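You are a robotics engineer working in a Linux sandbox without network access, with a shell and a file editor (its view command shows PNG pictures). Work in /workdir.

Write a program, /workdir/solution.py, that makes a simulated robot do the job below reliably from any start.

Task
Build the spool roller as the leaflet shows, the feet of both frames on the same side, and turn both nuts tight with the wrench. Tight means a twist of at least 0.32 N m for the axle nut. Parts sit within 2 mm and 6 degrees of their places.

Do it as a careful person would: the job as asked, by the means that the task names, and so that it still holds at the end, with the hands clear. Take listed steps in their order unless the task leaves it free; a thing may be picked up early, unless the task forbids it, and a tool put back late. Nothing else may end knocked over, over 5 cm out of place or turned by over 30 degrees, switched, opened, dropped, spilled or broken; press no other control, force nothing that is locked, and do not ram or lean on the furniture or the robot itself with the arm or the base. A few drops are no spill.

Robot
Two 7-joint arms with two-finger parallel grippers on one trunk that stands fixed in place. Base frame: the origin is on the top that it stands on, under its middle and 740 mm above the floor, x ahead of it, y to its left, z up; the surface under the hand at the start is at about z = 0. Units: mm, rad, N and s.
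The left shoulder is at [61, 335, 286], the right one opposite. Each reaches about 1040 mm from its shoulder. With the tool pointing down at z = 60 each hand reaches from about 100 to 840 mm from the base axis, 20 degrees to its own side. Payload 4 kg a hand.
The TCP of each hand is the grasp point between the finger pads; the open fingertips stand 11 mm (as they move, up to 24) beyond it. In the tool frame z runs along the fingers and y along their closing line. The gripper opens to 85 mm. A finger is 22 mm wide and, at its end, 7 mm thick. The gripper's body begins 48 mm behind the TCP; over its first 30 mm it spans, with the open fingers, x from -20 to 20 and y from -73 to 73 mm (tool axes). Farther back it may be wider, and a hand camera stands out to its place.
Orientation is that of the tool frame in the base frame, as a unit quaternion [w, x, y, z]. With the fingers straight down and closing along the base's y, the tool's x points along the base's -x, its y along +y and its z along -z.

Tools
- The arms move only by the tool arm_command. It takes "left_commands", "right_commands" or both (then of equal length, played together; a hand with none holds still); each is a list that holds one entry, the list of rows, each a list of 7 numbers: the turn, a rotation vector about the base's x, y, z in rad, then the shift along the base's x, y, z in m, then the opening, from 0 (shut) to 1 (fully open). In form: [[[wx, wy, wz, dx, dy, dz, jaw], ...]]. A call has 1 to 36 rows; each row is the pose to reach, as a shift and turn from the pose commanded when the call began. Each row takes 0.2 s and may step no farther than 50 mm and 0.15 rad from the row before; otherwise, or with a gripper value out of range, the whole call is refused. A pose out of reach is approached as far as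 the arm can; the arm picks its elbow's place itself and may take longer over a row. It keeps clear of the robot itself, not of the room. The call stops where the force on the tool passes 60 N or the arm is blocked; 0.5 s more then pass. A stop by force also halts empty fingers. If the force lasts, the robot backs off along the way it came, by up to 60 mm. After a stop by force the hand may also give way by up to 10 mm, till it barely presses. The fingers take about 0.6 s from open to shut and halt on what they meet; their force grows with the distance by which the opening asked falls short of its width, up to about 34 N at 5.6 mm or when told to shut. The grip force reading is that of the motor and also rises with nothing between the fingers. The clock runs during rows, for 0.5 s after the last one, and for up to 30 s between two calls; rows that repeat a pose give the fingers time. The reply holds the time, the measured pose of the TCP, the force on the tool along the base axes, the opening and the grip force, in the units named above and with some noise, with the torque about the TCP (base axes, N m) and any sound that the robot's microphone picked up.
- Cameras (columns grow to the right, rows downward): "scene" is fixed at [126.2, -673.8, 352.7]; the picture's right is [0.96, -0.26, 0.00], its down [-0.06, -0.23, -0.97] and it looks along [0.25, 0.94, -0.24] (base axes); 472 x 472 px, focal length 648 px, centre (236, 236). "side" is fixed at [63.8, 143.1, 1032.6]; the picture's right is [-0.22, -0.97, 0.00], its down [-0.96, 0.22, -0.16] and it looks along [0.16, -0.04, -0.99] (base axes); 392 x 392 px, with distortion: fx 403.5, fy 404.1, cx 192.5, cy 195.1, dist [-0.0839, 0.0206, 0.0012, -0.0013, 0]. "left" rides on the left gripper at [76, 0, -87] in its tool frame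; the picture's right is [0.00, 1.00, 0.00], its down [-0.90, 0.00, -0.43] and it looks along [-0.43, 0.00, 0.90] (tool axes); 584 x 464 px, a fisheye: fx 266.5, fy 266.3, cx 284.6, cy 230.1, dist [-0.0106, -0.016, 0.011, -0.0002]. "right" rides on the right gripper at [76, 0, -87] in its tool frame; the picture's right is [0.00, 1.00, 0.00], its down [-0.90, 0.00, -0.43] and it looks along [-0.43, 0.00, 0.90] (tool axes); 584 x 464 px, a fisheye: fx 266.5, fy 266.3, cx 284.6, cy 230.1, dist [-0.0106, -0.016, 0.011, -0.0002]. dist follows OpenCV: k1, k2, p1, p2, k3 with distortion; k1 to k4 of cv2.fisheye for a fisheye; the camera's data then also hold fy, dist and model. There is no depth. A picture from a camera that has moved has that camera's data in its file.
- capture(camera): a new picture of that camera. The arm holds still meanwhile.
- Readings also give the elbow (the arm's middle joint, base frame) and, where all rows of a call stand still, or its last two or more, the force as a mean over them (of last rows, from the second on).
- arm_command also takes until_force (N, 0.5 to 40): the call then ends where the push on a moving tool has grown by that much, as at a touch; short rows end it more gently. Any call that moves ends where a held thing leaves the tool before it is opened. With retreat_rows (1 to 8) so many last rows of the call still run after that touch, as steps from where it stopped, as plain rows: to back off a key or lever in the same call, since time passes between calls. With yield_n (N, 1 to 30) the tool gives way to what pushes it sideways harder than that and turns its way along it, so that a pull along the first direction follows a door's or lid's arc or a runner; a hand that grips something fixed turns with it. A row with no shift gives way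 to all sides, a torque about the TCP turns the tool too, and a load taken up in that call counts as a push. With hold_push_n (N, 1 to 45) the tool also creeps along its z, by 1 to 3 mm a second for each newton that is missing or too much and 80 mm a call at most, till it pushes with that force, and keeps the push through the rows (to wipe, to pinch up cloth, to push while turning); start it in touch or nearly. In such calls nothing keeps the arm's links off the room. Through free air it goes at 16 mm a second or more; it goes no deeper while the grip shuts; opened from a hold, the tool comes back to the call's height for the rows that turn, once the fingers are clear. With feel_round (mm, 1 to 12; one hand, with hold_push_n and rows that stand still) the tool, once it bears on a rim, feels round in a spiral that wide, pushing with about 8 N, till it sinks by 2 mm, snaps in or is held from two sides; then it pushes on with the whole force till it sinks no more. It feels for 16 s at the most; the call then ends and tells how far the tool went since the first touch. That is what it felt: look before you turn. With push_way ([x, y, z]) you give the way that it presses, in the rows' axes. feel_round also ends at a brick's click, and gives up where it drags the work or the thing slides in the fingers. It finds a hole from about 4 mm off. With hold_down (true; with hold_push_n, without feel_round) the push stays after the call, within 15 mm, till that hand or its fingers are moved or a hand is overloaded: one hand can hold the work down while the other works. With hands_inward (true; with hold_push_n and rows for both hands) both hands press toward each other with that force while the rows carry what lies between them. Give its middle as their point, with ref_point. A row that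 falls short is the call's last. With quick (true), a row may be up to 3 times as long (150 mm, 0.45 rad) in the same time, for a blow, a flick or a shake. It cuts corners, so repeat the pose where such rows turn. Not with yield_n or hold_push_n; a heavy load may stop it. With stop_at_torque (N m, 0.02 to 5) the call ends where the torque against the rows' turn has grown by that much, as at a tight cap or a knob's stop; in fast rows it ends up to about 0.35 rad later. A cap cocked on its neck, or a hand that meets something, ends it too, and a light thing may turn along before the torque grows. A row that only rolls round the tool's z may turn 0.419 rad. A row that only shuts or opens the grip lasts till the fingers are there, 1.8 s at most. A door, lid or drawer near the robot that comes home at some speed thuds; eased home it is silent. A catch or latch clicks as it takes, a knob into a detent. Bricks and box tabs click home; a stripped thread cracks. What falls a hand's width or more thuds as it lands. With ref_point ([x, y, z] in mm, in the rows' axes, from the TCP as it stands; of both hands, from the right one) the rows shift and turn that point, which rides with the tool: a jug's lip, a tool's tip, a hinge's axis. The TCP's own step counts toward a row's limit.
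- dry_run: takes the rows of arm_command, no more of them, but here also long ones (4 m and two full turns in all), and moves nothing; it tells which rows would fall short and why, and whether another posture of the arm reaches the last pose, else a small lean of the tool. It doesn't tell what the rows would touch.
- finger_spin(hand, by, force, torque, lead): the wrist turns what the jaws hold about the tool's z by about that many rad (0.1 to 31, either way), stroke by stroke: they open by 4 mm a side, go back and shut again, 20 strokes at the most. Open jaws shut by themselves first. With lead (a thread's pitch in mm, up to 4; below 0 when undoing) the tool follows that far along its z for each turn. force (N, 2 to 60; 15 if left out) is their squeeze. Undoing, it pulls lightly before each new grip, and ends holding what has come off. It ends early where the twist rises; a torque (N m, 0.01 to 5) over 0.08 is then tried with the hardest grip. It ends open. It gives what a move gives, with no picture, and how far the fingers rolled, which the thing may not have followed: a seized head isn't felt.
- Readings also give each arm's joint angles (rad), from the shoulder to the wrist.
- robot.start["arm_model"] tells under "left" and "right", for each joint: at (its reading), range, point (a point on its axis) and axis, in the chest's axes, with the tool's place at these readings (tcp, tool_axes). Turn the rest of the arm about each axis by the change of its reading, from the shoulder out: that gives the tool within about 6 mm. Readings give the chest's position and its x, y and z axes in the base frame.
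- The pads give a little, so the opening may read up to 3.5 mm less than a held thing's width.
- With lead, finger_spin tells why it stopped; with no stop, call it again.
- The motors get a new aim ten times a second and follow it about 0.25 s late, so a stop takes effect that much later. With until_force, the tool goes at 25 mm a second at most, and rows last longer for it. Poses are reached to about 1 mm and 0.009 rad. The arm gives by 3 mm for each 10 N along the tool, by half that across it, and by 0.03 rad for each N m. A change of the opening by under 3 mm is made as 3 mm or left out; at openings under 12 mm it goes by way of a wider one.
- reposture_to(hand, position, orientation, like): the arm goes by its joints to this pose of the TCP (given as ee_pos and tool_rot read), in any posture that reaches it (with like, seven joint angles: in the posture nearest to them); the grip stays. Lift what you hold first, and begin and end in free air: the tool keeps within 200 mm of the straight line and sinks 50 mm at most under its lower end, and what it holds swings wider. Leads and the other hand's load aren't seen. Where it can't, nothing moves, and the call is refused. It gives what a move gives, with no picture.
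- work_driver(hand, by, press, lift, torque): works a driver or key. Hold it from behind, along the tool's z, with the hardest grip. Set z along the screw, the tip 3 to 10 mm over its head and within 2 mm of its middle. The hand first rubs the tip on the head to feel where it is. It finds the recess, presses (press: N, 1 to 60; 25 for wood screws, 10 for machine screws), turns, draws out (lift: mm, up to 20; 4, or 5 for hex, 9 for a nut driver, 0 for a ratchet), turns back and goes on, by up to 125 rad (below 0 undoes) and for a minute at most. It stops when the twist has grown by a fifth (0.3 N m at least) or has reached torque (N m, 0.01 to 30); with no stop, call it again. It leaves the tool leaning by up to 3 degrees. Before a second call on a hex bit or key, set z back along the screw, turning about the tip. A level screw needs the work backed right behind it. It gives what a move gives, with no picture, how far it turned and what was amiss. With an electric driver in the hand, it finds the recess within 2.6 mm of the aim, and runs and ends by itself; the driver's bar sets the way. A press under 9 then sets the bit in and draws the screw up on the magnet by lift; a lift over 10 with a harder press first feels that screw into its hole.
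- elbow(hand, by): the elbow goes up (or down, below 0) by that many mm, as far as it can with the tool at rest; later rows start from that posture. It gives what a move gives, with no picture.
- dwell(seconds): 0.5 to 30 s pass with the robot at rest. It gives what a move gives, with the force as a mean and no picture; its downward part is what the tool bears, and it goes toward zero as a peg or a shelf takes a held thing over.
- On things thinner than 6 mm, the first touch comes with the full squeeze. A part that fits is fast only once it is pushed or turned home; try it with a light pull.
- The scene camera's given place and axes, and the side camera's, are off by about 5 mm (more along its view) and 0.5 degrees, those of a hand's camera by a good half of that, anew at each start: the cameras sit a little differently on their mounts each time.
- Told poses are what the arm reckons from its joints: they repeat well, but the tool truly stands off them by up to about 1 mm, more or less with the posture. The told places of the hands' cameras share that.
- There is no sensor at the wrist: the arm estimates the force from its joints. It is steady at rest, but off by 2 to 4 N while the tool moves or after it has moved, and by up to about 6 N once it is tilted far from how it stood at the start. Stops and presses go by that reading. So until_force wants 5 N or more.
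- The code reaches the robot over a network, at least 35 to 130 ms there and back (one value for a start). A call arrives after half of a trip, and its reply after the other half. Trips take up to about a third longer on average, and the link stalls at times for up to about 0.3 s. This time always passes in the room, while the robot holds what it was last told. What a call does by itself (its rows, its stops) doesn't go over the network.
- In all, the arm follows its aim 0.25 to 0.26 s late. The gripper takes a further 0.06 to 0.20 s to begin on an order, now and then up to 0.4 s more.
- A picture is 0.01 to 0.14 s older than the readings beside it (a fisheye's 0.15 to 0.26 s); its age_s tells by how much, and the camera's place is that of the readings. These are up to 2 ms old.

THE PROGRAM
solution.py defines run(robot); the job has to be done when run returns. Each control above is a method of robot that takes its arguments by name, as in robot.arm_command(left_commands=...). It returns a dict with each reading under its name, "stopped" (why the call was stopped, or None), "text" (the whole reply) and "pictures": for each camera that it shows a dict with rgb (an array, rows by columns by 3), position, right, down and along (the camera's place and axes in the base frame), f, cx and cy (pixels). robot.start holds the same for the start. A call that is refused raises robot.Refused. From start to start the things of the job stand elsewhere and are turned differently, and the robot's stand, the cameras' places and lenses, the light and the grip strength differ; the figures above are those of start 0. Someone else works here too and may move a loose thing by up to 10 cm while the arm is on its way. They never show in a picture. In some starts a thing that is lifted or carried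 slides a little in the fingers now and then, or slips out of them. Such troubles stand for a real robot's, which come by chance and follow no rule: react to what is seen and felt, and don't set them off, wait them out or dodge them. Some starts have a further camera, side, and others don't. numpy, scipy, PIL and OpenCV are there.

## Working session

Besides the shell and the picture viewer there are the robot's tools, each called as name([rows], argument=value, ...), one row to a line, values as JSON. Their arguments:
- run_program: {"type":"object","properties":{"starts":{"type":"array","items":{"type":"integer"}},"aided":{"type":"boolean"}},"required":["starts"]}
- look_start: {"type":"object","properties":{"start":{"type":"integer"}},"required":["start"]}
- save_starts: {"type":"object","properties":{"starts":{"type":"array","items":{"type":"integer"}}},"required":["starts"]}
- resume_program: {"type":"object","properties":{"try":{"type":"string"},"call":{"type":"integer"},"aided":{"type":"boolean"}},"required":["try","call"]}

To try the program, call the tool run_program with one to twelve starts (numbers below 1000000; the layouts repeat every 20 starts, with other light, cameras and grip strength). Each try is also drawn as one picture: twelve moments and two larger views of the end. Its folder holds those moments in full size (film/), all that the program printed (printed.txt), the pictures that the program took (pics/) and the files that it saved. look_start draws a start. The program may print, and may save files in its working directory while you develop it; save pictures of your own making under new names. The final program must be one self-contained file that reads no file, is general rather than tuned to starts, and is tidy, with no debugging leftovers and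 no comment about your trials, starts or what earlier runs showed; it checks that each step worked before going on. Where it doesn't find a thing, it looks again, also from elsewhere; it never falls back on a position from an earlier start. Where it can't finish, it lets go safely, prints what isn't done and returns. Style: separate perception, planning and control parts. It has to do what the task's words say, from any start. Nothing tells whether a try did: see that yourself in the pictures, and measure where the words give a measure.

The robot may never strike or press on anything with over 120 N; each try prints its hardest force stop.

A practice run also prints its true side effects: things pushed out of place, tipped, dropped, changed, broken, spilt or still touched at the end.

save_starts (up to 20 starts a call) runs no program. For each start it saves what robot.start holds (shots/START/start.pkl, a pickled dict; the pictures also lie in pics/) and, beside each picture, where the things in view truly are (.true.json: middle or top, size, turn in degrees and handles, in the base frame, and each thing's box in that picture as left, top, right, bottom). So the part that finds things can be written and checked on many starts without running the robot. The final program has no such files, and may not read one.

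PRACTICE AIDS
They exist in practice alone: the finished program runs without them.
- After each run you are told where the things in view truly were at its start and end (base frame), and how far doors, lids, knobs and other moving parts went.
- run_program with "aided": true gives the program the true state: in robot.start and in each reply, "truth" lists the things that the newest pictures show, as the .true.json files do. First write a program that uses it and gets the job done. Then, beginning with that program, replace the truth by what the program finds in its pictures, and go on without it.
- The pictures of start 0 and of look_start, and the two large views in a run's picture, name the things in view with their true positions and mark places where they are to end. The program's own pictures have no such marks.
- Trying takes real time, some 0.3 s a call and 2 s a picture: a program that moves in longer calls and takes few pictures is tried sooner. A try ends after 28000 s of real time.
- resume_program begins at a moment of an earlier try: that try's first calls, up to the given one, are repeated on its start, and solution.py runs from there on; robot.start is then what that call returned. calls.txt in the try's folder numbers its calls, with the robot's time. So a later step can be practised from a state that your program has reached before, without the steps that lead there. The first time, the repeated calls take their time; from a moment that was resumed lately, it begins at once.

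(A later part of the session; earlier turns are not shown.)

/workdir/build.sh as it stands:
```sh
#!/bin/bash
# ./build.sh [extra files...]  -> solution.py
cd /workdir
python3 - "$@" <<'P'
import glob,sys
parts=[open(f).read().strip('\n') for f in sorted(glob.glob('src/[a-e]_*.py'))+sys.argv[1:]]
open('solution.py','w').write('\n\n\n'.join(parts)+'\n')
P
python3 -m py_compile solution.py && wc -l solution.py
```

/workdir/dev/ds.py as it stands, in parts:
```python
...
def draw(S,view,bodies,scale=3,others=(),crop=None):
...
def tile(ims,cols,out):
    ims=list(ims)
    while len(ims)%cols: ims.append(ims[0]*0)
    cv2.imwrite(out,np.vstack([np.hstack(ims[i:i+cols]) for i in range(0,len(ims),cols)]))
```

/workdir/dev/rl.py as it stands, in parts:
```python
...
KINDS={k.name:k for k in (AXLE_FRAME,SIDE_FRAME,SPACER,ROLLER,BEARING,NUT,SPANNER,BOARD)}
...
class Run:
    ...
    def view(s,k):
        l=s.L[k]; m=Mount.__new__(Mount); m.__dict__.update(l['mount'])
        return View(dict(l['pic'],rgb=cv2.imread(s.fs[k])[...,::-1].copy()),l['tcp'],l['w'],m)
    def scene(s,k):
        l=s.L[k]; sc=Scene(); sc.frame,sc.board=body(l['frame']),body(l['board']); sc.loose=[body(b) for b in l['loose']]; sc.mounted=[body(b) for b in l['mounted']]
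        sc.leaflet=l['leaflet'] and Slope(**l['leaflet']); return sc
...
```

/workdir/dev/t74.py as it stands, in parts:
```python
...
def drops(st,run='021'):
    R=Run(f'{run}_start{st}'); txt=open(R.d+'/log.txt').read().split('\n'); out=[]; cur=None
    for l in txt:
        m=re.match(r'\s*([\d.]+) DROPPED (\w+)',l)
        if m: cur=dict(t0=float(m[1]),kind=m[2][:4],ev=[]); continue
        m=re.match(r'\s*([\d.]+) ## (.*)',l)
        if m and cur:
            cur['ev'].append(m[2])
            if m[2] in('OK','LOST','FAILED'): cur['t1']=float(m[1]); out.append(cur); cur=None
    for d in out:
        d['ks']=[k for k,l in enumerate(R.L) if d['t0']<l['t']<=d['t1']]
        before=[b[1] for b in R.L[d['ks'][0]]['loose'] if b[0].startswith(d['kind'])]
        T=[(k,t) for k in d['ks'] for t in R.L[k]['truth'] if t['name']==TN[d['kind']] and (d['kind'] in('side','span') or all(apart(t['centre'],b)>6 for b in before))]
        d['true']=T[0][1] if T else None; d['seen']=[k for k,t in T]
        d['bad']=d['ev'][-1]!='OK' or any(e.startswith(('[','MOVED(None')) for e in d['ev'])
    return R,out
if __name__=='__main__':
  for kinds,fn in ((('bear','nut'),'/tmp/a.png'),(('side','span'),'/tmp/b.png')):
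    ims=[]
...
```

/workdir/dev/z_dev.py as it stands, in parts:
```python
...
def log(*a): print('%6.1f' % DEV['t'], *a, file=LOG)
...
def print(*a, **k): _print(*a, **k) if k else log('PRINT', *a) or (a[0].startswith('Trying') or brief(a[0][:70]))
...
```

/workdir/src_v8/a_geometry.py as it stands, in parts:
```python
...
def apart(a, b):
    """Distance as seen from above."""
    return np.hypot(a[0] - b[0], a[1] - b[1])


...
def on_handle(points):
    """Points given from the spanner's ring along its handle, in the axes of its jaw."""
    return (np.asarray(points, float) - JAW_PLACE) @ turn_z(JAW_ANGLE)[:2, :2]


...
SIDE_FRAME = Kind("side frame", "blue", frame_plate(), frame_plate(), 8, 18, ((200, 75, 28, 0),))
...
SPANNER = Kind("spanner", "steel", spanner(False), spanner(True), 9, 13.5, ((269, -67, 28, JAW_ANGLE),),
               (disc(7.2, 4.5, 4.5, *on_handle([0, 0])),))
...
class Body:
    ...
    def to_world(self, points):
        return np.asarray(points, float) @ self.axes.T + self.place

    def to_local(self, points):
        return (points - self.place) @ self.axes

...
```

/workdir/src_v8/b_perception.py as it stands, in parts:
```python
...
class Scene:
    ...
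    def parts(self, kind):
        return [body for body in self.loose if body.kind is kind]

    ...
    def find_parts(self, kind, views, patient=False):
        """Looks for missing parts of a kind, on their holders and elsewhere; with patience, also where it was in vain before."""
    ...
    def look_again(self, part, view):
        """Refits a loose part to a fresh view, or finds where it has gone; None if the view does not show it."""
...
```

run_program(starts=[200,201,202,203,204,205,206,207,212,213,215,218], aided=true)

```text
start 200: the program crashed; ended at 1250 s after 710 calls; force stops 0; side effects: none; picture: runs/022_start200/film.png
truly, at the start (base frame, mm): axle spacer middle [191.0, 289.0, 6.0], turned 90.0 degrees; axle spacer middle [209.0, 186.0, 18.0], turned 121.0 degrees; skate bearing middle [290.0, 378.0, 23.0], turned -90.0 degrees; skate bearing middle [290.0, 328.0, 23.0], turned -90.0 degrees; flanged roller middle [346.0, 262.0, 48.0], turned -43.0 degrees; axle spacer middle [190.0, 319.0, 6.0], turned 89.0 degrees; axle spacer middle [240.0, 161.0, 18.0], turned 140.0 degrees; skate bearing middle [290.0, 278.0, 23.0], turned -90.0 degrees; skate bearing middle [290.0, 228.0, 23.0], turned -90.0 degrees; flanged roller middle [353.0, 96.0, 48.0], turned -175.0 degrees; side frame middle [371.0, -90.0, 28.0], turned -90.0 degrees; axle nut middle [305.0, -40.0, 25.0], turned -90.0 degrees; axle nut middle [305.0, -95.0, 25.0], turned -90.0 degrees; axle frame middle [296.0, 110.0, 70.0], turned -90.0 degrees; roller kit board middle [305.0, 110.0, 13.0], turned -90.0 degrees; roller leaflet middle [558.0, 167.0, 133.0], turned -84.0 degrees
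truly, at the end (base frame, mm): axle spacer middle [304.0, 160.0, 104.0], turned 113.0 degrees; axle spacer middle [305.0, 60.0, 26.0], turned 124.0 degrees; skate bearing middle [305.0, 60.0, 96.0], turned -90.0 degrees; skate bearing middle [305.0, 160.0, 96.0], turned 70.0 degrees; flanged roller middle [305.0, 60.0, 65.0], turned -43.0 degrees; axle spacer middle [304.0, 60.0, 104.0], turned 166.0 degrees; axle spacer middle [304.0, 160.0, 26.0], turned -177.0 degrees; skate bearing middle [305.0, 60.0, 33.0], turned -91.0 degrees; skate bearing middle [305.0, 160.0, 33.0], turned -74.0 degrees; flanged roller middle [305.0, 160.0, 65.0], turned 125.0 degrees; side frame middle [335.0, 48.0, 22.0], turned -90.0 degrees; axle nut middle [305.0, -40.0, 25.0], turned -90.0 degrees; axle nut middle [305.0, -95.0, 25.0], turned -90.0 degrees
found14 |rspac h1.2 |rspac h0.4 |rbear h84.3 f-0.5 |rbear HAND6.7 h90.4 f-0.4 |rroll 
 DROP-roll [the roller slipped out of the fingers] h- h- h- |rroll h-0.6 f-0.4 |rroll h0.1 f-0.5 |rbear/8 
 DROP-bear [the bearing slipped out of the fingers] h- h- h- |rbear h24.8 f-0.3 |rbear/16 h29.1 f-0.3 |rspac* MOVED(21) |rspac 
 DROP-spac [the spacer slipped out of the fingers] n- |rspac PROBE1.3 n-0.5 |rspac* |rspac* |rspac n-0.6 |rside 
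 DROP-side [the side frame slipped out of the fingers] h- h- h- [found no way to take the side frame] [found no way to take the side frame] [found no way to take the side frame] [found no way to take the side frame] [found no way to take the side frame] [found no way to take the side frame] LOST<a side frame could not be mounted> Not done: a side frame could not be mounted. SQUARE0.0 t=1250 wall=2405
Traceback (most recent call last):
  File "solution.py", line 2426, in run
    _run2(robot); raise SystemError('test harness, not the job')
                  ^^^^^^^^^^^^^^^^^^^^^^^^^^^^^^^^^^^^^^^^^^^^^^
SystemError: test harness, not the job

start 201: the program crashed; ended at 2825 s after 1449 calls; force stops 0; side effects: none; picture: runs/022_start201/film.png
truly, at the start (base frame, mm): axle spacer middle [139.0, 53.0, 6.0], turned 89.0 degrees; axle spacer middle [238.0, 359.0, 4.0], turned -46.0 degrees; skate bearing middle [240.0, 278.0, 23.0], turned -90.0 degrees; skate bearing middle [240.0, 228.0, 23.0], turned -90.0 degrees; flanged roller middle [298.0, 284.0, 48.0], turned -46.0 degrees; axle spacer middle [192.0, -42.0, 18.0], turned 154.0 degrees; axle spacer middle [174.0, -11.0, 18.0], turned -19.0 degrees; skate bearing middle [240.0, 178.0, 23.0], turned -90.0 degrees; skate bearing middle [240.0, 128.0, 23.0], turned -90.0 degrees; flanged roller middle [337.0, -64.0, 48.0], turned -14.0 degrees; side frame middle [321.0, -190.0, 28.0], turned -90.0 degrees; axle nut middle [255.0, -140.0, 25.0], turned -90.0 degrees; axle nut middle [255.0, -195.0, 25.0], turned -90.0 degrees; roller leaflet middle [504.0, -71.0, 133.0], turned -92.0 degrees; spanner middle [187.0, -185.0, 28.0], turned -90.0 degrees; axle frame middle [246.0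, 10.0, 70.0], turned -90.0 degrees
truly, at the end (base frame, mm): axle spacer middle [255.0, -40.0, 104.0], turned 112.0 degrees; skate bearing middle [255.0, -40.0, 96.0], turned -136.0 degrees; skate bearing middle [254.0, 60.0, 96.0], turned -120.0 degrees; flanged roller middle [255.0, -40.0, 65.0], turned -60.0 degrees; skate bearing middle [255.0, -40.0, 33.0], turned -120.0 degrees; skate bearing middle [255.0, 60.0, 33.0], turned -119.0 degrees; flanged roller middle [254.0, 60.0, 65.0], turned -14.0 degrees; side frame middle [246.0, 10.0, 111.0], turned -90.0 degrees; axle nut middle [280.0, -13.0, 17.0], turned -6.0 degrees; axle nut middle [254.0, 60.0, 127.0], turned 106.0 degrees; axle frame middle [246.0, 10.0, 70.0], turned -90.0 degrees; spanner middle [331.0, 9.0, 20.0], turned -15.0 degrees; roller kit board middle [255.0, 10.0, 13.0], turned -90.0 degrees; roller leaflet middle [510.0, -69.0, 133.0], turned -91.0 degrees
found14 |rspac 
 DROP-spac [the spacer slipped out of the fingers] h- h- h- |rspac h-0.2 |rspac h0.7 |rbear h85.3 f-0.7 |rbear h83.9 f-0.7 |rroll h-1.3 f-0.6 |rroll h-0.4 f-0.9 |rbear h28.3 f-0.5 |rbear 
 DROP-bear [the bearing slipped out of the fingers] h- h- h- |rbear h29.7 f-0.9 |rspac* |rspac* |rspac n-1.1 |rspac/8 
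 DROP-spac [the spacer slipped out of the fingers] n- |rspac n-0.9 |rside 
 DROP-side [the side frame slipped out of the fingers] h- h- h- [found no way to take the side frame] [found no way to take the side frame] [found no way to take the side frame] MOVED(None) MOVED(None) SQUARE0.3 |lside h1.4 |lnut 
 DROP-nut [the nut slipped out of the fingers] n- |lnut* |lnut 
 DROP-nut [the nut slipped out of the fingers] n- [found no way to take the nut] |lnut HAND2.1 n6.5 [found no way to take the nut] [found no way to take the nut] SQUARE0.2 |rnut [the fingers missed the nut] MOVED(None) RAKE0 [the left arm fell short of its pose] |lnut* [the fingers missed the nut] RAKE0 MOVED(67) [found no way to take the nut] MOVED(67) [found no way to take the nut] LOST<a nut could not be mounted> |lspan 
 DROP-span [the spanner slipped out of the fingers] |lspan* |lspan 
 DROP-span [the spanner slipped out of the fingers] [no spanner was found] ABORT t=2825 wall=4320
Traceback (most recent call last):
  File "solution.py", line 2426, in run
    _run2(robot); raise SystemError('test harness, not the job')
                  ^^^^^^^^^^^^^^^^^^^^^^^^^^^^^^^^^^^^^^^^^^^^^^
SystemError: test harness, not the job

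start 202: the program crashed; ended at 2449 s after 1312 calls; force stops 0; side effects: none; picture: runs/022_start202/film.png
truly, at the start (base frame, mm): axle spacer middle [237.0, -15.0, 18.0], turned 179.0 degrees; axle spacer middle [188.0, -18.0, 4.0], turned 135.0 degrees; skate bearing middle [290.0, 178.0, 23.0], turned -90.0 degrees; skate bearing middle [290.0, 128.0, 23.0], turned -90.0 degrees; flanged roller middle [383.0, -106.0, 48.0], turned 142.0 degrees; axle spacer middle [250.0, -167.0, 18.0], turned 110.0 degrees; axle spacer middle [356.0, 215.0, 6.0], turned 0.0 degrees; skate bearing middle [290.0, 78.0, 23.0], turned -90.0 degrees; skate bearing middle [290.0, 28.0, 23.0], turned -90.0 degrees; flanged roller middle [392.0, 89.0, 48.0], turned -61.0 degrees; side frame middle [371.0, -290.0, 28.0], turned -90.0 degrees; axle nut middle [305.0, -240.0, 25.0], turned -90.0 degrees; axle nut middle [305.0, -295.0, 25.0], turned -90.0 degrees; roller leaflet middle [549.0, -185.0, 133.0], turned -95.0 degrees; axle frame middle [296.0, -90.0, 70.0], turned -90.0 degrees; roller kit board middle [305.0, -90.0, 13.0], turned -90.0 degrees
truly, at the end (base frame, mm): axle spacer middle [305.0, -39.0, 26.0], turned 165.0 degrees; axle spacer middle [305.0, -40.0, 104.0], turned 49.0 degrees; skate bearing middle [305.0, -140.0, 96.0], turned 107.0 degrees; skate bearing middle [305.0, -40.0, 96.0], turned -89.0 degrees; flanged roller middle [305.0, -40.0, 65.0], turned 143.0 degrees; axle spacer middle [304.0, -139.0, 26.0], turned 75.0 degrees; skate bearing middle [304.0, -140.0, 33.0], turned -104.0 degrees; skate bearing middle [305.0, -40.0, 33.0], turned 118.0 degrees; flanged roller middle [304.0, -140.0, 65.0], turned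 -73.0 degrees; side frame middle [296.0, -90.0, 112.0], turned -90.0 degrees; axle nut middle [362.0, 24.0, 17.0], turned -136.0 degrees; axle nut middle [305.0, -40.0, 127.0], turned 113.0 degrees
found14 |rspac h1.2 |rspac/-8 HAND1.5 h0.9 |rbear 
 DROP-bear [the bearing slipped out of the fingers] h- h- h- |rbear h92.4 f-0.4 |rbear h83.9 f-0.2 |rroll h-0.4 f-0.4 |rroll h1.0 f-0.3 |rbear h23.3 f-0.2 |rbear 
 DROP-bear [the bearing slipped out of the fingers] h- h- h- |rbear h25.8 f-0.4 |rspac 
 DROP-spac [the spacer slipped out of the fingers] n- |rspac HAND2.4 n-0.5 |rspac* |rspac n-0.5 |rside 
 DROP-side [the side frame slipped out of the fingers] h- h- h- [found no way to take the side frame] [found no way to take the side frame] [found no way to take the side frame] [found no way to take the side frame] MOVED(None) MOVED(9) |rside* |rside h0.0 |lnut 
 DROP-nut [the nut slipped out of the fingers] n- MOVED(7) SQUARE0.0 MOVED(None) |lnut 
 DROP-nut [the nut slipped out of the fingers] n- |lnut n7.3 MOVED(9) |lnut*/-8 [the fingers missed the nut] MOVED(None) MOVED(None) RAKE0 RAKE0 MOVED(None) [found no way to take the nut] [found no way to take the nut] SQUARE0.3 MOVED(None) [found no way to take the nut] MOVED(None) MOVED(None) [found no way to take the nut] MOVED(109) MOVED(7) MOVED(7) |rnut*/-32 |rnut 
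 DROP-nut [the nut slipped out of the fingers] n- |lnut*/-16 |lnut* |lnut* |lnut 
 DROP-nut [the nut slipped out of the fingers] n- LOST<a nut could not be mounted> |lspan 
 DROP-span [the spanner slipped out of the fingers] |lspan*/-8 |lspan 
 DROP-span [the spanner slipped out of the fingers] |lspan* |lspan JAW[-0.1  0.1  0.9] JAW[-0.1  0.   0.9] The spool roller is built and both nuts are tight. t=2449 wall=4065
Traceback (most recent call last):
  File "solution.py", line 2426, in run
    _run2(robot); raise SystemError('test harness, not the job')
                  ^^^^^^^^^^^^^^^^^^^^^^^^^^^^^^^^^^^^^^^^^^^^^^
SystemError: test harness, not the job

start 203: the program crashed; ended at 1215 s after 672 calls; force stops 0; side effects: none; picture: runs/022_start203/film.png
truly, at the start (base frame, mm): axle spacer middle [343.0, 367.0, 4.0], turned 148.0 degrees; axle spacer middle [158.0, 142.0, 18.0], turned -43.0 degrees; skate bearing middle [240.0, 328.0, 23.0], turned -90.0 degrees; skate bearing middle [240.0, 278.0, 23.0], turned -90.0 degrees; flanged roller middle [352.0, 95.0, 48.0], turned 59.0 degrees; axle spacer middle [152.0, -54.0, 18.0], turned -70.0 degrees; axle spacer middle [151.0, 57.0, 18.0], turned 41.0 degrees; skate bearing middle [240.0, 228.0, 23.0], turned -90.0 degrees; skate bearing middle [240.0, 178.0, 23.0], turned -90.0 degrees; flanged roller middle [401.0, 183.0, 17.0], turned 91.0 degrees; side frame middle [321.0, -140.0, 28.0], turned -90.0 degrees; axle nut middle [255.0, -90.0, 25.0], turned -90.0 degrees; axle nut middle [255.0, -145.0, 25.0], turned -90.0 degrees; roller leaflet middle [539.0, 123.0, 133.0], turned -88.0 degrees; axle frame middle [246.0, 60.0, 70.0], turned -90.0 degrees; roller kit board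 middle [255.0, 60.0, 13.0], turned -90.0 degrees
truly, at the end (base frame, mm): axle spacer middle [254.0, 10.0, 104.0], turned 147.0 degrees; axle spacer middle [256.0, 110.0, 26.0], turned -46.0 degrees; skate bearing middle [254.0, 10.0, 96.0], turned -105.0 degrees; skate bearing middle [256.0, 110.0, 96.0], turned 47.0 degrees; flanged roller middle [256.0, 110.0, 65.0], turned 105.0 degrees; axle spacer middle [255.0, 110.0, 104.0], turned -54.0 degrees; axle spacer middle [255.0, 10.0, 26.0], turned 23.0 degrees; skate bearing middle [254.0, 10.0, 33.0], turned -106.0 degrees; skate bearing middle [256.0, 110.0, 33.0], turned -90.0 degrees; flanged roller middle [254.0, 10.0, 65.0], turned 15.0 degrees; side frame middle [246.0, 60.0, 111.0], turned -91.0 degrees; axle nut middle [256.0, 110.0, 127.0], turned 97.0 degrees; axle nut middle [254.0, 10.0, 127.0], turned -174.0 degrees
found14 |rspac h0.4 |rspac h1.2 |rbear h83.0 f-0.4 |rbear h90.6 f-0.3 |rroll 
 DROP-roll [the roller slipped out of the fingers] h- h- h- |rroll h-1.2 f-0.6 |rroll*/-36 |rroll h-0.2 f-0.6 |rbear 
 DROP-bear [the bearing slipped out of the fingers] h- h- h- |rbear h23.7 f-0.7 |rbear h23.7 f-0.3 |rspac 
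 DROP-spac [the spacer slipped out of the fingers] n- |rspac n-0.7 |rspac/16 n-0.8 |rside 
 DROP-side [the side frame slipped out of the fingers] h- h- h- |rside* |rside h0.9 |rnut 
 DROP-nut [the nut slipped out of the fingers] n- |rnut 
 DROP-nut [the nut slipped out of the fingers] n- |rnut n6.3 |lnut 
 DROP-nut [the nut slipped out of the fingers] n- |lnut* |lnut 
 DROP-nut [the nut slipped out of the fingers] n- |lnut* |lnut n6.5 |lspan 
 DROP-span [the spanner slipped out of the fingers] |rspan*/-8 |lspan 
 DROP-span [the spanner slipped out of the fingers] |lspan* |lspan JAW[0.2 0.5 0.1] JAW[0.1 0.6 0.7] The spool roller is built and both nuts are tight. t=1214 wall=2811
Traceback (most recent call last):
  File "solution.py", line 2426, in run
    _run2(robot); raise SystemError('test harness, not the job')
                  ^^^^^^^^^^^^^^^^^^^^^^^^^^^^^^^^^^^^^^^^^^^^^^
SystemError: test harness, not the job

start 204: the program crashed; ended at 1798 s after 928 calls; force stops 0; side effects: none; picture: runs/022_start204/film.png
truly, at the start (base frame, mm): axle spacer middle [358.0, 217.0, 4.0], turned -31.0 degrees; axle spacer middle [252.0, 0.0, 18.0], turned 68.0 degrees; skate bearing middle [290.0, 178.0, 23.0], turned -90.0 degrees; skate bearing middle [290.0, 128.0, 23.0], turned -90.0 degrees; flanged roller middle [379.0, 101.0, 48.0], turned -126.0 degrees; axle spacer middle [187.0, 108.0, 4.0], turned -19.0 degrees; axle spacer middle [186.0, 189.0, 4.0], turned -127.0 degrees; skate bearing middle [290.0, 78.0, 23.0], turned -90.0 degrees; skate bearing middle [290.0, 28.0, 23.0], turned -90.0 degrees; flanged roller middle [371.0, -144.0, 48.0], turned 125.0 degrees; side frame middle [371.0, -290.0, 28.0], turned -90.0 degrees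; axle nut middle [305.0, -240.0, 25.0], turned -90.0 degrees; axle nut middle [305.0, -295.0, 25.0], turned -90.0 degrees; roller leaflet middle [563.0, -211.0, 133.0], turned -98.0 degrees; axle frame middle [296.0, -90.0, 70.0], turned -90.0 degrees; roller kit board middle [305.0, -90.0, 13.0], turned -90.0 degrees
truly, at the end (base frame, mm): skate bearing middle [304.0, -140.0, 96.0], turned -106.0 degrees; skate bearing middle [305.0, -41.0, 96.0], turned -91.0 degrees; flanged roller middle [304.0, -140.0, 65.0], turned 180.0 degrees; skate bearing middle [304.0, -140.0, 33.0], turned -135.0 degrees; skate bearing middle [305.0, -40.0, 33.0], turned -105.0 degrees; flanged roller middle [305.0, -41.0, 65.0], turned 140.0 degrees; side frame middle [296.0, -90.0, 111.0], turned -91.0 degrees; axle nut middle [305.0, -40.0, 127.0], turned 160.0 degrees; axle nut middle [304.0, -140.0, 126.0], turned -140.0 degrees
found14 |rspac h0.7 |rspac 
 DROP-spac [the spacer slipped out of the fingers] h- h- h- |rspac* |rspac h1.2 |rbear h91.7 f-0.3 |rbear h84.1 f-0.6 |lroll h-2.3 f-0.4 |lroll h-0.4 f-0.7 |lbear h28.4 f-0.9 |lbear/-8 
 DROP-bear [the bearing slipped out of the fingers] h- h- h- |lbear h26.2 f-0.8 |rspac 
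 DROP-spac [the spacer slipped out of the fingers] n-0.5 |rspac HAND2.5 n-0.6 |rside 
 DROP-side [the side frame slipped out of the fingers] h6.9 f-0.6 |lnut 
 DROP-nut [the nut slipped out of the fingers] n- |lnut*/-8 |lnut 
 DROP-nut [the nut slipped out of the fingers] n- |lnut* |lnut n6.9 |lnut 
 DROP-nut [the nut slipped out of the fingers] n- |lnut* |lnut 
 DROP-nut [the nut slipped out of the fingers] n- |rnut*/-8 |rnut n6.8 |lspan 
 DROP-span [the spanner slipped out of the fingers] MOVED(6) |lspan* |lspan 
 DROP-span [the spanner slipped out of the fingers] [found no way to take the spanner] [found no way to take the spanner] [found no way to take the spanner] [no spanner was found] [no spanner was found] Not done: the work with the spanner could not be finished. SQUARE-0.1 t=1798 wall=3481
Traceback (most recent call last):
  File "solution.py", line 2426, in run
    _run2(robot); raise SystemError('test harness, not the job')
                  ^^^^^^^^^^^^^^^^^^^^^^^^^^^^^^^^^^^^^^^^^^^^^^
SystemError: test harness, not the job

start 205: the program crashed; ended at 1169 s after 671 calls; force stops 0; side effects: none; picture: runs/022_start205/film.png
truly, at the start (base frame, mm): axle spacer middle [255.0, 257.0, 18.0], turned -79.0 degrees; axle spacer middle [241.0, -28.0, 18.0], turned -2.0 degrees; skate bearing middle [290.0, 278.0, 23.0], turned -90.0 degrees; skate bearing middle [290.0, 228.0, 23.0], turned -90.0 degrees; flanged roller middle [449.0, 118.0, 17.0], turned -91.0 degrees; axle spacer middle [175.0, -98.0, 4.0], turned -114.0 degrees; axle spacer middle [231.0, -78.0, 18.0], turned -167.0 degrees; skate bearing middle [290.0, 178.0, 23.0], turned -90.0 degrees; skate bearing middle [290.0, 128.0, 23.0], turned -90.0 degrees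; flanged roller middle [402.0, -64.0, 48.0], turned -175.0 degrees; side frame middle [371.0, -190.0, 28.0], turned -90.0 degrees; axle nut middle [305.0, -140.0, 25.0], turned -90.0 degrees; axle nut middle [305.0, -195.0, 25.0], turned -90.0 degrees; roller leaflet middle [583.0, 25.0, 133.0], turned -91.0 degrees; axle frame middle [296.0, 10.0, 70.0], turned -90.0 degrees; spanner middle [237.0, -185.0, 28.0], turned -90.0 degrees
truly, at the end (base frame, mm): axle spacer middle [306.0, 60.0, 104.0], turned -117.0 degrees; axle spacer middle [305.0, 60.0, 26.0], turned 3.0 degrees; skate bearing middle [304.0, -40.0, 96.0], turned -78.0 degrees; skate bearing middle [306.0, 60.0, 96.0], turned -106.0 degrees; flanged roller middle [306.0, 60.0, 65.0], turned 179.0 degrees; skate bearing middle [304.0, -40.0, 33.0], turned -144.0 degrees; skate bearing middle [306.0, 60.0, 33.0], turned -71.0 degrees; flanged roller middle [304.0, -40.0, 65.0], turned -161.0 degrees; side frame middle [296.0, 10.0, 112.0], turned -91.0 degrees; axle nut middle [306.0, 60.0, 127.0], turned 124.0 degrees; axle nut middle [310.0, -30.0, 119.0], turned 178.0 degrees
found14 |rspac h0.9 |rspac PROBE1.3 h-0.6 |rbear h86.4 f0.0 |rbear 
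 DROP-bear [the bearing slipped out of the fingers] h- h- h- |rbear h88.9 f-0.2 |rroll*/-36 |rroll h-0.9 f0.0 |rroll h-0.9 f0.1 |rbear h22.1 f0.2 |rbear 
 DROP-bear [the bearing slipped out of the fingers] h- h- h- |rbear h28.4 f0.0 |rspac 
 DROP-spac [the spacer slipped out of the fingers] n- |rspac PROBE1.3 n-0.1 |rspac/-8 n0.0 |rside 
 DROP-side [the side frame slipped out of the fingers] h- h- h- |rside* |rside h0.7 |rnut 
 DROP-nut [the nut slipped out of the fingers] n- |rnut* |rnut 
 DROP-nut [the nut slipped out of the fingers] n- |rnut [the fingers missed the nut] |rnut n7.9 |rnut 
 DROP-nut [the nut slipped out of the fingers] n- |rnut*/-8 |rnut 
 DROP-nut [the nut slipped out of the fingers] n0.0 |lspan 
 DROP-span [the spanner slipped out of the fingers] |lspan* |lspan 
 DROP-span [the spanner slipped out of the fingers] |lspan* |lspan JAW[ 0.  -0.2  0.2] JAW[-0.  -0.3  0.4] The spool roller is built and both nuts are tight. t=1169 wall=2560
Traceback (most recent call last):
  File "solution.py", line 2426, in run
    _run2(robot); raise SystemError('test harness, not the job')
                  ^^^^^^^^^^^^^^^^^^^^^^^^^^^^^^^^^^^^^^^^^^^^^^
SystemError: test harness, not the job

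start 206: the program crashed; ended at 1699 s after 862 calls; force stops 0; side effects: none; picture: runs/022_start206/film.png
truly, at the start (base frame, mm): axle spacer middle [172.0, -98.0, 18.0], turned 147.0 degrees; axle spacer middle [183.0, -51.0, 18.0], turned 23.0 degrees; skate bearing middle [240.0, 178.0, 23.0], turned -90.0 degrees; skate bearing middle [240.0, 128.0, 23.0], turned -90.0 degrees; flanged roller middle [388.0, 175.0, 34.0], turned 28.0 degrees; axle spacer middle [150.0, -168.0, 18.0], turned -178.0 degrees; axle spacer middle [200.0, -14.0, 18.0], turned -23.0 degrees; skate bearing middle [240.0, 78.0, 23.0], turned -90.0 degrees; skate bearing middle [240.0, 28.0, 23.0], turned -90.0 degrees; flanged roller middle [306.0, -163.0, 48.0], turned 17.0 degrees; side frame middle [321.0, -290.0, 28.0], turned -90.0 degrees; axle nut middle [255.0, -240.0, 25.0], turned -90.0 degrees; axle nut middle [255.0, -295.0, 25.0], turned -90.0 degrees; roller leaflet middle [536.0, -69.0, 133.0], turned -88.0 degrees; teal t-shirt middle [242.0, -583.0, 44.0], its own corners (two of the hem, then the upper outer ends) [[251.0, -677.0, 3.0], [223.0, -573.0, 2.0], [371.0, -664.0, 12.0], [183.0, -652.0, 1.0]], the middle of its top edge [275.0, -473.0, 5.0], 12% lying open; axle frame middle [246.0, -90.0, 70.0], turned -90.0 degrees
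truly, at the end (base frame, mm): axle spacer middle [254.0, -41.0, 104.0], turned 53.0 degrees; skate bearing middle [255.0, -140.0, 96.0], turned 122.0 degrees; skate bearing middle [254.0, -40.0, 96.0], turned -89.0 degrees; flanged roller middle [255.0, -140.0, 65.0], turned -68.0 degrees; axle spacer middle [255.0, -140.0, 104.0], turned 172.0 degrees; axle spacer middle [254.0, -40.0, 26.0], turned -24.0 degrees; skate bearing middle [255.0, -140.0, 33.0], turned -134.0 degrees; skate bearing middle [254.0, -40.0, 33.0], turned -120.0 degrees; flanged roller middle [254.0, -40.0, 65.0], turned 31.0 degrees; side frame middle [314.0, -162.0, 18.0], turned -87.0 degrees; axle nut middle [255.0, -240.0, 25.0], turned -90.0 degrees; axle nut middle [255.0, -295.0, 25.0], turned -90.0 degrees
found14 |rspac h0.5 |rspac/-8 h0.6 |rbear h92.8 f-0.4 |rbear h90.7 [found no way to reach the part on the axle] |rroll h31.2 f0.2 |lroll h-1.7 f0.1 |lroll 
 DROP-roll [the roller slipped out of the fingers] h- h- h- |lroll*/-36 |lroll/8 h-0.3 f-0.0 |lbear/-8 h26.7 f0.3 |lbear/-8 
 DROP-bear [the bearing slipped out of the fingers] h- h- h- |lbear HAND2.0 h27.1 f0.2 |lspac n-0.2 |lspac 
 DROP-spac [the spacer slipped out of the fingers] n- |lspac n-0.6 |lside 
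 DROP-side [the side frame slipped out of the fingers] h- h- h- [found no way to take the side frame] [found no way to take the side frame] [found no way to take the side frame] [no side frame was found] [no side frame was found] [no side frame was found] LOST<a side frame could not be mounted> Not done: a side frame could not be mounted. t=1699 wall=2746
Traceback (most recent call last):
  File "solution.py", line 2426, in run
    _run2(robot); raise SystemError('test harness, not the job')
                  ^^^^^^^^^^^^^^^^^^^^^^^^^^^^^^^^^^^^^^^^^^^^^^
SystemError: test harness, not the job

start 207: the program crashed; ended at 1328 s after 718 calls; force stops 0; side effects: none; picture: runs/022_start207/film.png
truly, at the start (base frame, mm): axle spacer middle [309.0, 345.0, 18.0], turned -71.0 degrees; axle spacer middle [189.0, 341.0, 18.0], turned 157.0 degrees; skate bearing middle [240.0, 328.0, 23.0], turned -90.0 degrees; skate bearing middle [240.0, 278.0, 23.0], turned -90.0 degrees; flanged roller middle [398.0, 50.0, 23.0], turned 124.0 degrees; axle spacer middle [176.0, -40.0, 18.0], turned 128.0 degrees; axle spacer middle [168.0, -72.0, 18.0], turned 92.0 degrees; skate bearing middle [240.0, 228.0, 23.0], turned -90.0 degrees; skate bearing middle [240.0, 178.0, 23.0], turned -90.0 degrees; flanged roller middle [335.0, 213.0, 48.0], turned -66.0 degrees; side frame middle [321.0, -140.0, 28.0], turned -90.0 degrees; axle nut middle [255.0, -90.0, 25.0], turned -90.0 degrees; axle nut middle [255.0, -145.0, 25.0], turned -90.0 degrees; roller leaflet middle [527.0, 75.0, 133.0], turned -89.0 degrees; axle frame middle [246.0, 60.0, 70.0], turned -90.0 degrees; roller kit board middle [255.0, 60.0, 13.0], turned -90.0 degrees
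truly, at the end (base frame, mm): axle spacer middle [254.0, 110.0, 104.0], turned 144.0 degrees; skate bearing middle [255.0, 10.0, 96.0], turned -67.0 degrees; skate bearing middle [255.0, 110.0, 96.0], turned -106.0 degrees; flanged roller middle [254.0, 10.0, 65.0], turned 44.0 degrees; skate bearing middle [255.0, 10.0, 33.0], turned -106.0 degrees; skate bearing middle [255.0, 110.0, 33.0], turned -91.0 degrees; flanged roller middle [254.0, 110.0, 65.0], turned -66.0 degrees; side frame middle [246.0, 59.0, 112.0], turned 90.0 degrees; axle nut middle [255.0, 110.0, 127.0], turned -104.0 degrees; axle nut middle [255.0, 10.0, 127.0], turned -155.0 degrees
found14 |rspac h1.0 |rspac/-8 
 DROP-spac [the spacer slipped out of the fingers] h- h- h- |rspac* |rspac h0.4 |rbear h88.5 f-0.1 |rbear h92.6 f-0.3 |rroll h-0.3 f0.0 |rroll* |lroll*/-30 |lroll h-0.1 f0.0 |rbear h28.5 f-0.2 |rbear 
 DROP-bear [the bearing slipped out of the fingers] h- h- h- |rbear h28.8 f-0.3 |rspac n-0.5 |rspac/8 
 DROP-spac [the spacer slipped out of the fingers] n- |rspac/8 n-0.3 |rside 
 DROP-side [the side frame slipped out of the fingers] h- h- h- |rside* |rside h-0.2 |rnut 
 DROP-nut [the nut slipped out of the fingers] n- |rnut*/-8 |rnut 
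 DROP-nut [the nut slipped out of the fingers] n7.9 |rnut 
 DROP-nut [the nut slipped out of the fingers] n- MOVED(None) |lnut 
 DROP-nut [the nut slipped out of the fingers] n- |lnut HAND2.7 n7.3 |lspan 
 DROP-span [the spanner slipped out of the fingers] |lspan* |lspan 
 DROP-span [the spanner slipped out of the fingers] |lspan* |lspan JAW[1.  0.4 1.2] JAW[ 1.3  0.5 -0.1] The spool roller is built and both nuts are tight. t=1328 wall=2845
Traceback (most recent call last):
  File "solution.py", line 2426, in run
    _run2(robot); raise SystemError('test harness, not the job')
                  ^^^^^^^^^^^^^^^^^^^^^^^^^^^^^^^^^^^^^^^^^^^^^^
SystemError: test harness, not the job

start 212: the program crashed; ended at 2110 s after 1153 calls; force stops 0; side effects: sr spacer1 on the floor; picture: runs/022_start212/film.png
truly, at the start (base frame, mm): axle spacer middle [254.0, 352.0, 18.0], turned 12.0 degrees; axle spacer middle [225.0, 161.0, 18.0], turned -148.0 degrees; skate bearing middle [290.0, 328.0, 23.0], turned -90.0 degrees; skate bearing middle [290.0, 278.0, 23.0], turned -90.0 degrees; flanged roller middle [379.0, 281.0, 48.0], turned -73.0 degrees; axle spacer middle [201.0, 242.0, 18.0], turned -19.0 degrees; axle spacer middle [248.0, 82.0, 18.0], turned 41.0 degrees; skate bearing middle [290.0, 228.0, 23.0], turned -90.0 degrees; skate bearing middle [290.0, 178.0, 23.0], turned -90.0 degrees; flanged roller middle [403.0, 59.0, 48.0], turned -175.0 degrees; side frame middle [371.0, -140.0, 28.0], turned -90.0 degrees; axle nut middle [305.0, -90.0, 25.0], turned -90.0 degrees; axle nut middle [305.0, -145.0, 25.0], turned -90.0 degrees; roller leaflet middle [541.0, 9.0, 133.0], turned -89.0 degrees; axle frame middle [296.0,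 60.0, 70.0], turned -90.0 degrees; roller kit board middle [305.0, 60.0, 13.0], turned -90.0 degrees
truly, at the end (base frame, mm): axle spacer middle [285.0, 888.0, -733.0], turned 92.0 degrees; axle spacer middle [305.0, 10.0, 26.0], turned -142.0 degrees; skate bearing middle [304.0, 10.0, 96.0], turned 157.0 degrees; skate bearing middle [305.0, 110.0, 96.0], turned -105.0 degrees; flanged roller middle [304.0, 10.0, 65.0], turned -76.0 degrees; axle spacer middle [306.0, 110.0, 104.0], turned -49.0 degrees; axle spacer middle [305.0, 110.0, 26.0], turned 59.0 degrees; skate bearing middle [304.0, 10.0, 33.0], turned -106.0 degrees; skate bearing middle [305.0, 110.0, 33.0], turned -91.0 degrees; flanged roller middle [306.0, 110.0, 65.0], turned 133.0 degrees; side frame middle [371.0, -140.0, 28.0], turned -90.0 degrees; axle nut middle [305.0, -90.0, 25.0], turned -90.0 degrees; axle nut middle [305.0, -145.0, 25.0], turned -90.0 degrees; axle frame middle [296.0, 60.0, 70.0], turned -91.0 degrees; roller kit board middle [305.0, 60.0, 13.0], turned -90.0 degrees; roller leaflet middle [541.0, 9.0, 133.0], turned -89.0 degrees
found14 |rspac h1.0 |rspac h0.9 |rbear h90.4 f0.3 |rbear h91.4 f-0.1 |rroll 
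 DROP-roll [the roller slipped out of the fingers] h- h- h- [found no way to take the roller] |rroll* |rroll*/-24 |rroll h-0.5 f0.3 |rroll/8 HAND3.5 h0.3 f0.2 |rbear h28.6 f0.4 |rbear/8 
 DROP-bear [the bearing slipped out of the fingers] h- h- h- |rbear h22.7 f0.2 |rspac n-0.3 |rspac/8 
 DROP-spac [the spacer slipped out of the fingers] n- MOVED(None) MOVED(None) MOVED(None) RAKE0 MOVED(182) MOVED(None) MOVED(None) [the spacer could not be taken] MOVED(None) RAKE0 MOVED(None) MOVED(None) MOVED(None) MOVED(7) MOVED(6) |lspac*/-32 [the fingers missed the spacer] MOVED(None) [no spacer was found] [no spacer was found] ABORT t=2110 wall=4322
Traceback (most recent call last):
  File "solution.py", line 2426, in run
    _run2(robot); raise SystemError('test harness, not the job')
                  ^^^^^^^^^^^^^^^^^^^^^^^^^^^^^^^^^^^^^^^^^^^^^^
SystemError: test harness, not the job

start 213: the program crashed; ended at 1123 s after 668 calls; force stops 0; side effects: none; picture: runs/022_start213/film.png
truly, at the start (base frame, mm): axle spacer middle [275.0, 240.0, 18.0], turned 150.0 degrees; axle spacer middle [155.0, 63.0, 18.0], turned 168.0 degrees; skate bearing middle [240.0, 228.0, 23.0], turned -90.0 degrees; skate bearing middle [240.0, 178.0, 23.0], turned -90.0 degrees; flanged roller middle [338.0, -1.0, 48.0], turned -18.0 degrees; axle spacer middle [201.0, 36.0, 18.0], turned -101.0 degrees; axle spacer middle [219.0, -186.0, 18.0], turned 96.0 degrees; skate bearing middle [240.0, 128.0, 23.0], turned -90.0 degrees; skate bearing middle [240.0, 78.0, 23.0], turned -90.0 degrees; flanged roller middle [343.0, -66.0, 48.0], turned 120.0 degrees; side frame middle [321.0, -240.0, 28.0], turned -90.0 degrees; axle nut middle [255.0, -190.0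, 25.0], turned -90.0 degrees; axle nut middle [255.0, -245.0, 25.0], turned -90.0 degrees; roller leaflet middle [536.0, -119.0, 133.0], turned -90.0 degrees; spanner middle [187.0, -235.0, 28.0], turned -90.0 degrees; axle frame middle [246.0, -40.0, 70.0], turned -90.0 degrees
truly, at the end (base frame, mm): axle spacer middle [254.0, -90.0, 104.0], turned -142.0 degrees; axle spacer middle [255.0, 10.0, 104.0], turned 138.0 degrees; skate bearing middle [254.0, -90.0, 96.0], turned -154.0 degrees; skate bearing middle [255.0, 10.0, 96.0], turned -120.0 degrees; flanged roller middle [255.0, 10.0, 65.0], turned -18.0 degrees; axle spacer middle [255.0, 10.0, 26.0], turned -120.0 degrees; skate bearing middle [255.0, -90.0, 33.0], turned -120.0 degrees; skate bearing middle [255.0, 10.0, 33.0], turned -120.0 degrees; flanged roller middle [254.0, -90.0, 65.0], turned 75.0 degrees; side frame middle [323.0, -242.0, 28.0], turned -90.0 degrees; axle nut middle [255.0, -190.0, 25.0], turned -90.0 degrees; axle nut middle [255.0, -245.0, 25.0], turned -90.0 degrees
found14 |rspac h0.5 |rspac/-8 
 DROP-spac [the spacer slipped out of the fingers] h- h- h- |rspac/-8 HAND2.2 h0.4 |rbear h84.5 f-0.8 |rbear h93.2 f-1.0 |rroll h-0.3 f-0.5 |rroll h-0.1 f-0.5 |rbear h24.0 f-0.7 |rbear 
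 DROP-bear [the bearing slipped out of the fingers] h- h- h- |rbear h27.1 f-0.6 |rspac n-0.7 |rspac 
 DROP-spac [the spacer slipped out of the fingers] n- |rspac/-8 n-0.7 |rside 
 DROP-side [the side frame slipped out of the fingers] h- h- h- [found no way to take the side frame] [found no way to take the side frame] [found no way to take the side frame] [found no way to take the side frame] MOVED(None) [found no way to take the side frame] [found no way to take the side frame] LOST<a side frame could not be mounted> Not done: a side frame could not be mounted. t=1123 wall=2080
Traceback (most recent call last):
  File "solution.py", line 2426, in run
    _run2(robot); raise SystemError('test harness, not the job')
                  ^^^^^^^^^^^^^^^^^^^^^^^^^^^^^^^^^^^^^^^^^^^^^^
SystemError: test harness, not the job

start 215: the program crashed; ended at 1095 s after 705 calls; force stops 0; side effects: none; picture: runs/022_start215/film.png
truly, at the start (base frame, mm): axle spacer middle [259.0, 1.0, 18.0], turned 60.0 degrees; axle spacer middle [500.0, -159.0, 6.0], turned 0.0 degrees; skate bearing middle [272.0, -60.0, 23.0], turned 0.0 degrees; skate bearing middle [322.0, -60.0, 23.0], turned 0.0 degrees; flanged roller middle [511.0, 23.0, 48.0], turned -107.0 degrees; axle spacer middle [519.0, -101.0, 18.0], turned 50.0 degrees; axle spacer middle [615.0, -117.0, 18.0], turned 165.0 degrees; skate bearing middle [372.0, -60.0, 23.0], turned 0.0 degrees; skate bearing middle [422.0, -60.0, 23.0], turned 0.0 degrees; flanged roller middle [418.0, 27.0, 48.0], turned 128.0 degrees; side frame middle [740.0, 21.0, 28.0], turned 0.0 degrees; axle nut middle [690.0, -45.0, 25.0], turned 0.0 degrees; axle nut middle [745.0, -45.0, 25.0], turned 0.0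 degrees; roller leaflet middle [440.0, 208.0, 133.0], turned -5.0 degrees; axle frame middle [540.0, -54.0, 70.0], turned 0.0 degrees; roller kit board middle [540.0, -45.0, 13.0], turned 0.0 degrees
truly, at the end (base frame, mm): axle spacer middle [259.0, 1.0, 18.0], turned 60.0 degrees; axle spacer middle [500.0, -159.0, 6.0], turned 0.0 degrees; skate bearing middle [272.0, -60.0, 23.0], turned 0.0 degrees; skate bearing middle [322.0, -60.0, 23.0], turned 0.0 degrees; flanged roller middle [490.0, -45.0, 65.0], turned -122.0 degrees; axle spacer middle [490.0, -45.0, 26.0], turned 15.0 degrees; axle spacer middle [590.0, -45.0, 26.0], turned 150.0 degrees; skate bearing middle [591.0, -45.0, 33.0], turned 0.0 degrees; skate bearing middle [490.0, -45.0, 33.0], turned -15.0 degrees; flanged roller middle [556.0, -31.0, 36.0], turned -165.0 degrees; side frame middle [740.0, 21.0, 28.0], turned 0.0 degrees; axle nut middle [690.0, -45.0, 25.0], turned 0.0 degrees; axle nut middle [745.0, -45.0, 25.0], turned 0.0 degrees
found14 |rspac PROBE1.3 h0.1 |rspac h1.1 |rbear h89.9 f-0.4 |rbear h88.8 f-0.4 |rroll h-0.7 f-0.2 |rroll 
 DROP-roll [the roller slipped out of the fingers] h- h- h- [found no way to take the roller] MOVED(None) [found no way to take the roller] [found no way to take the roller] [no roller was found] MOVED(None) [no roller was found] MOVED(None) MOVED(None) [no roller was found] LOST<a roller could not be mounted> Not done: a roller could not be mounted. t=1095 wall=1846
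Traceback (most recent call last):
  File "solution.py", line 2426, in run
    _run2(robot); raise SystemError('test harness, not the job')
                  ^^^^^^^^^^^^^^^^^^^^^^^^^^^^^^^^^^^^^^^^^^^^^^
SystemError: test harness, not the job

start 218: the program crashed; ended at 1490 s after 810 calls; force stops 0; side effects: none; picture: runs/022_start218/film.png
truly, at the start (base frame, mm): axle spacer middle [238.0, 170.0, 18.0], turned -47.0 degrees; axle spacer middle [259.0, 320.0, 4.0], turned 173.0 degrees; skate bearing middle [290.0, 278.0, 23.0], turned -90.0 degrees; skate bearing middle [290.0, 228.0, 23.0], turned -90.0 degrees; flanged roller middle [341.0, 190.0, 48.0], turned -125.0 degrees; axle spacer middle [234.0, 124.0, 18.0], turned -158.0 degrees; axle spacer middle [256.0, 206.0, 18.0], turned 90.0 degrees; skate bearing middle [290.0, 178.0, 23.0], turned -90.0 degrees; skate bearing middle [290.0, 128.0, 23.0], turned -90.0 degrees; flanged roller middle [401.0, 49.0, 48.0], turned -122.0 degrees; side frame middle [371.0, -190.0, 28.0], turned -90.0 degrees; axle nut middle [305.0, -140.0, 25.0], turned -90.0 degrees; axle nut middle [305.0, -195.0, 25.0], turned -90.0 degrees; axle frame middle [296.0, 10.0, 70.0], turned -90.0 degrees; roller leaflet middle [583.0, -6.0, 133.0], turned -86.0 degrees; roller kit board middle [305.0, 10.0, 13.0], turned -90.0 degrees
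truly, at the end (base frame, mm): axle spacer middle [306.0, -39.0, 26.0], turned -37.0 degrees; axle spacer middle [306.0, -40.0, 104.0], turned -143.0 degrees; skate bearing middle [306.0, -40.0, 96.0], turned 29.0 degrees; skate bearing middle [305.0, 60.0, 96.0], turned -105.0 degrees; flanged roller middle [305.0, 61.0, 65.0], turned -146.0 degrees; axle spacer middle [305.0, 61.0, 26.0], turned -113.0 degrees; axle spacer middle [306.0, 60.0, 104.0], turned 82.0 degrees; skate bearing middle [306.0, -40.0, 33.0], turned -120.0 degrees; skate bearing middle [305.0, 60.0, 33.0], turned -74.0 degrees; flanged roller middle [306.0, -40.0, 65.0], turned -126.0 degrees; side frame middle [297.0, 10.0, 111.0], turned -90.0 degrees; axle nut middle [305.0, 60.0, 127.0], turned 62.0 degrees; axle nut middle [306.0, -40.0, 127.0], turned 139.0 degrees
SQUARE-0.0 found14 |rspac h0.9 |rspac PROBE1.3 h-0.0 |rbear h91.8 f-0.5 |rbear h92.1 f-0.4 MOVED(None) |rroll h-0.8 f-0.3 |rroll 
 DROP-roll [the roller slipped out of the fingers] h10.3 f5.5 CENTRE f5.2 [the roller is not down on its seat] h1.2 f5.5 CENTRE f0.2 |rbear h24.0 f-0.1 |rbear 
 DROP-bear [the bearing slipped out of the fingers] h- h- h- MOVED(21) |rbear h29.4 f5.5 CENTRE f-0.2 |lspac/-8 [the spacer slipped out of the fingers] |rspac 
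 DROP-spac [the spacer slipped out of the fingers] n- |rspac n-0.4 |rspac PROBE1.3 n-0.3 |rside 
 DROP-side [the side frame slipped out of the fingers] h- h- h- |rside* |rside h1.2 |rnut 
 DROP-nut [the nut slipped out of the fingers] n- |rnut*/-8 |rnut 
 DROP-nut [the nut slipped out of the fingers] n- |lnut*/-8 |lnut n7.2 |lnut 
 DROP-nut [the nut slipped out of the fingers] n- MOVED(None) MOVED(104) |lnut*/-8 |lnut 
 DROP-nut [the nut slipped out of the fingers] n- |rnut*/-16 |rnut n7.1 |lspan 
 DROP-span [the spanner slipped out of the fingers] |lspan* |lspan 
 DROP-span [the spanner slipped out of the fingers] MOVED(8) |lspan* |lspan JAW[2.6 0.2 1.7] JAW[2.4 0.2 2. ] The spool roller is built and both nuts are tight. t=1490 wall=3196
Traceback (most recent call last):
  File "solution.py", line 2426, in run
    _run2(robot); raise SystemError('test harness, not the job')
                  ^^^^^^^^^^^^^^^^^^^^^^^^^^^^^^^^^^^^^^^^^^^^^^
SystemError: test harness, not the job
```

```bash
cd /workdir; ./build.sh
```

```text
2250 solution.py
```

```bash
cd /workdir/dev; cat > t80.py <<'E'
from rl import *
import re
TN={'spacer':'axle spacer','roller':'flanged roller','bearing':'skate bearing','nut':'axle nut','side frame':'side frame','spanner':'spanner'}
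def cases():
    for st in (200,201,202,204,206,212,213,215):
        R=Run(f'022_start{st}'); last=None; n={}
        for l in open(R.d+'/log.txt'):
            m=re.match(r'\s*([\d.]+) look (\d+)',l)
            if m: last=int(m[2])
            m=re.match(r'\s*([\d.]+) ## \[found no way to take the ([a-z ]+)\]',l)
            if m:
                n[m[2]]=n.get(m[2],0)+1
                if n[m[2]]<=(4 if m[2]=='nut' else 2): yield st,R,last,KINDS[m[2]]
def mid(b): return b.to_world([*on_handle([76.5, 0]), 0] if b.kind is SPANNER else [0, -9 if b.kind is SIDE_FRAME else 0, 0])
def est(R,k,kind):
    sc=R.scene(k); v=R.view(k); had=sc.parts(kind)
    if 'take' in R.L[k]['why'].split('<')[0] and had:
        p=min(had,key=lambda b:apart(b.place,v.tcp)); p.stray=True; return sc,v,sc.look_again(p,v)
    for pat in (False,True):
        sc.find_parts(kind,[v],pat); new=[p for p in sc.parts(kind) if p not in had]
        if new: return sc,v,new[0]
    return sc,v,None
if __name__=='__main__':
  ims=[]
  for st,R,k,kind in cases():
    sc,v,p=est(R,k,kind)
    if p is None: print(st,k,kind.name,'none'); continue
    T=[t for t in R.L[k]['truth'] if t['name']==TN[kind.name]]; t=min(T,key=lambda t:np.linalg.norm(mid(p)-t['centre']),default=None)
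    print(len(ims),st,k,R.L[k]['why'][:12],kind.name,'est',(sc.board.to_local(mid(p))+[0,0,7]).round(),'up' if p.upright else 'lying','%.2f'%p.score,'true',t and ((sc.board.to_local(np.array(t['centre']))+[0,0,7]).round(),t['tilt']))
    im=draw(S,v,[p],2,crop=(mid(p),160)).copy(); cv2.putText(im,f'{len(ims)}: {st} {k}',(3,16),0,.55,(0,0,255),2); ims.append(im)
  tile(ims,6,'/tmp/a.png')
E
python3 t80.py
```

```text
0 200 60 look_from<lo side frame est [62. 32. 18.] up 0.78 true (array([63., 30., 22.]), 10)
1 200 84 look_from<lo side frame est [62. 31. 18.] up 0.80 true (array([62., 29., 22.]), 10)
2 201 71 look_from<lo side frame est [203.  67.  28.] up 0.89 true (array([201.,  66.,  28.]), 0)
3 201 80 look_from<lo side frame est [203.  66.  28.] up 0.81 true (array([201.,  66.,  28.]), 0)
4 201 141 look_from<lo nut est [23. 26. 17.] up 0.85 true (array([22., 25., 17.]), 0)
5 201 166 look_from<lo nut est [22. 25. 17.] up 0.98 true (array([23., 25., 17.]), 0)
6 201 183 look_from<lo nut est [22. 25. 17.] up 0.94 true (array([23., 25., 17.]), 0)
7 201 262 take<fetch<a nut est [23. 25. 17.] up 0.86 true (array([23., 25., 17.]), 0)
8 202 56 look_from<lo side frame est [202.  67.  28.] up 0.91 true (array([201.,  67.,  28.]), 0)
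9 202 58 look_from<lo side frame est [202.  67.  28.] up 0.87 true (array([201.,  67.,  28.]), 0)
10 202 154 look_from<lo nut est [83. 13. 17.] up 0.89 true (array([83., 12., 17.]), 0)
11 202 170 look_from<lo nut est [83. 12. 17.] up 0.97 true (array([83., 12., 17.]), 0)
12 202 205 look_from<lo nut est [79.  6. 21.] lying 0.66 true (array([83., 12., 17.]), 0)
13 202 242 look_from<lo nut est [78.  7. 21.] lying 0.63 true (array([83., 12., 17.]), 0)
14 204 92 look_from<lo spanner est [-57. -63.  19.] up 0.77 true (array([-55., -63.,  21.]), 17)
15 204 108 look_from<lo spanner est [-52. -63.  18.] up 0.57 true (array([-55., -63.,  21.]), 17)
16 206 69 look_from<lo side frame est [72. 60. 18.] up 0.93 true (array([72., 59., 18.]), 180)
17 206 85 look_from<lo side frame est [72. 60. 18.] up 0.93 true (array([72., 59., 18.]), 180)
18 212 27 look_from<lo roller est [ 54. 114.  19.] lying 0.84 true (array([ 50., 110.,  29.]), 96)
19 213 63 look_from<lo side frame est [208.  73.  18.] up 0.64 true (array([202.,  68.,  28.]), 0)
20 213 72 look_from<lo side frame est [208.  67.  18.] up 0.58 true (array([202.,  68.,  28.]), 0)
21 215 30 look_from<lo roller est [15. 13. 31.] lying 0.84 true (array([16., 13., 36.]), 83)
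22 215 54 look_from<lo roller est [17. 15. 31.] lying 0.84 true (array([16., 13., 36.]), 83)
```

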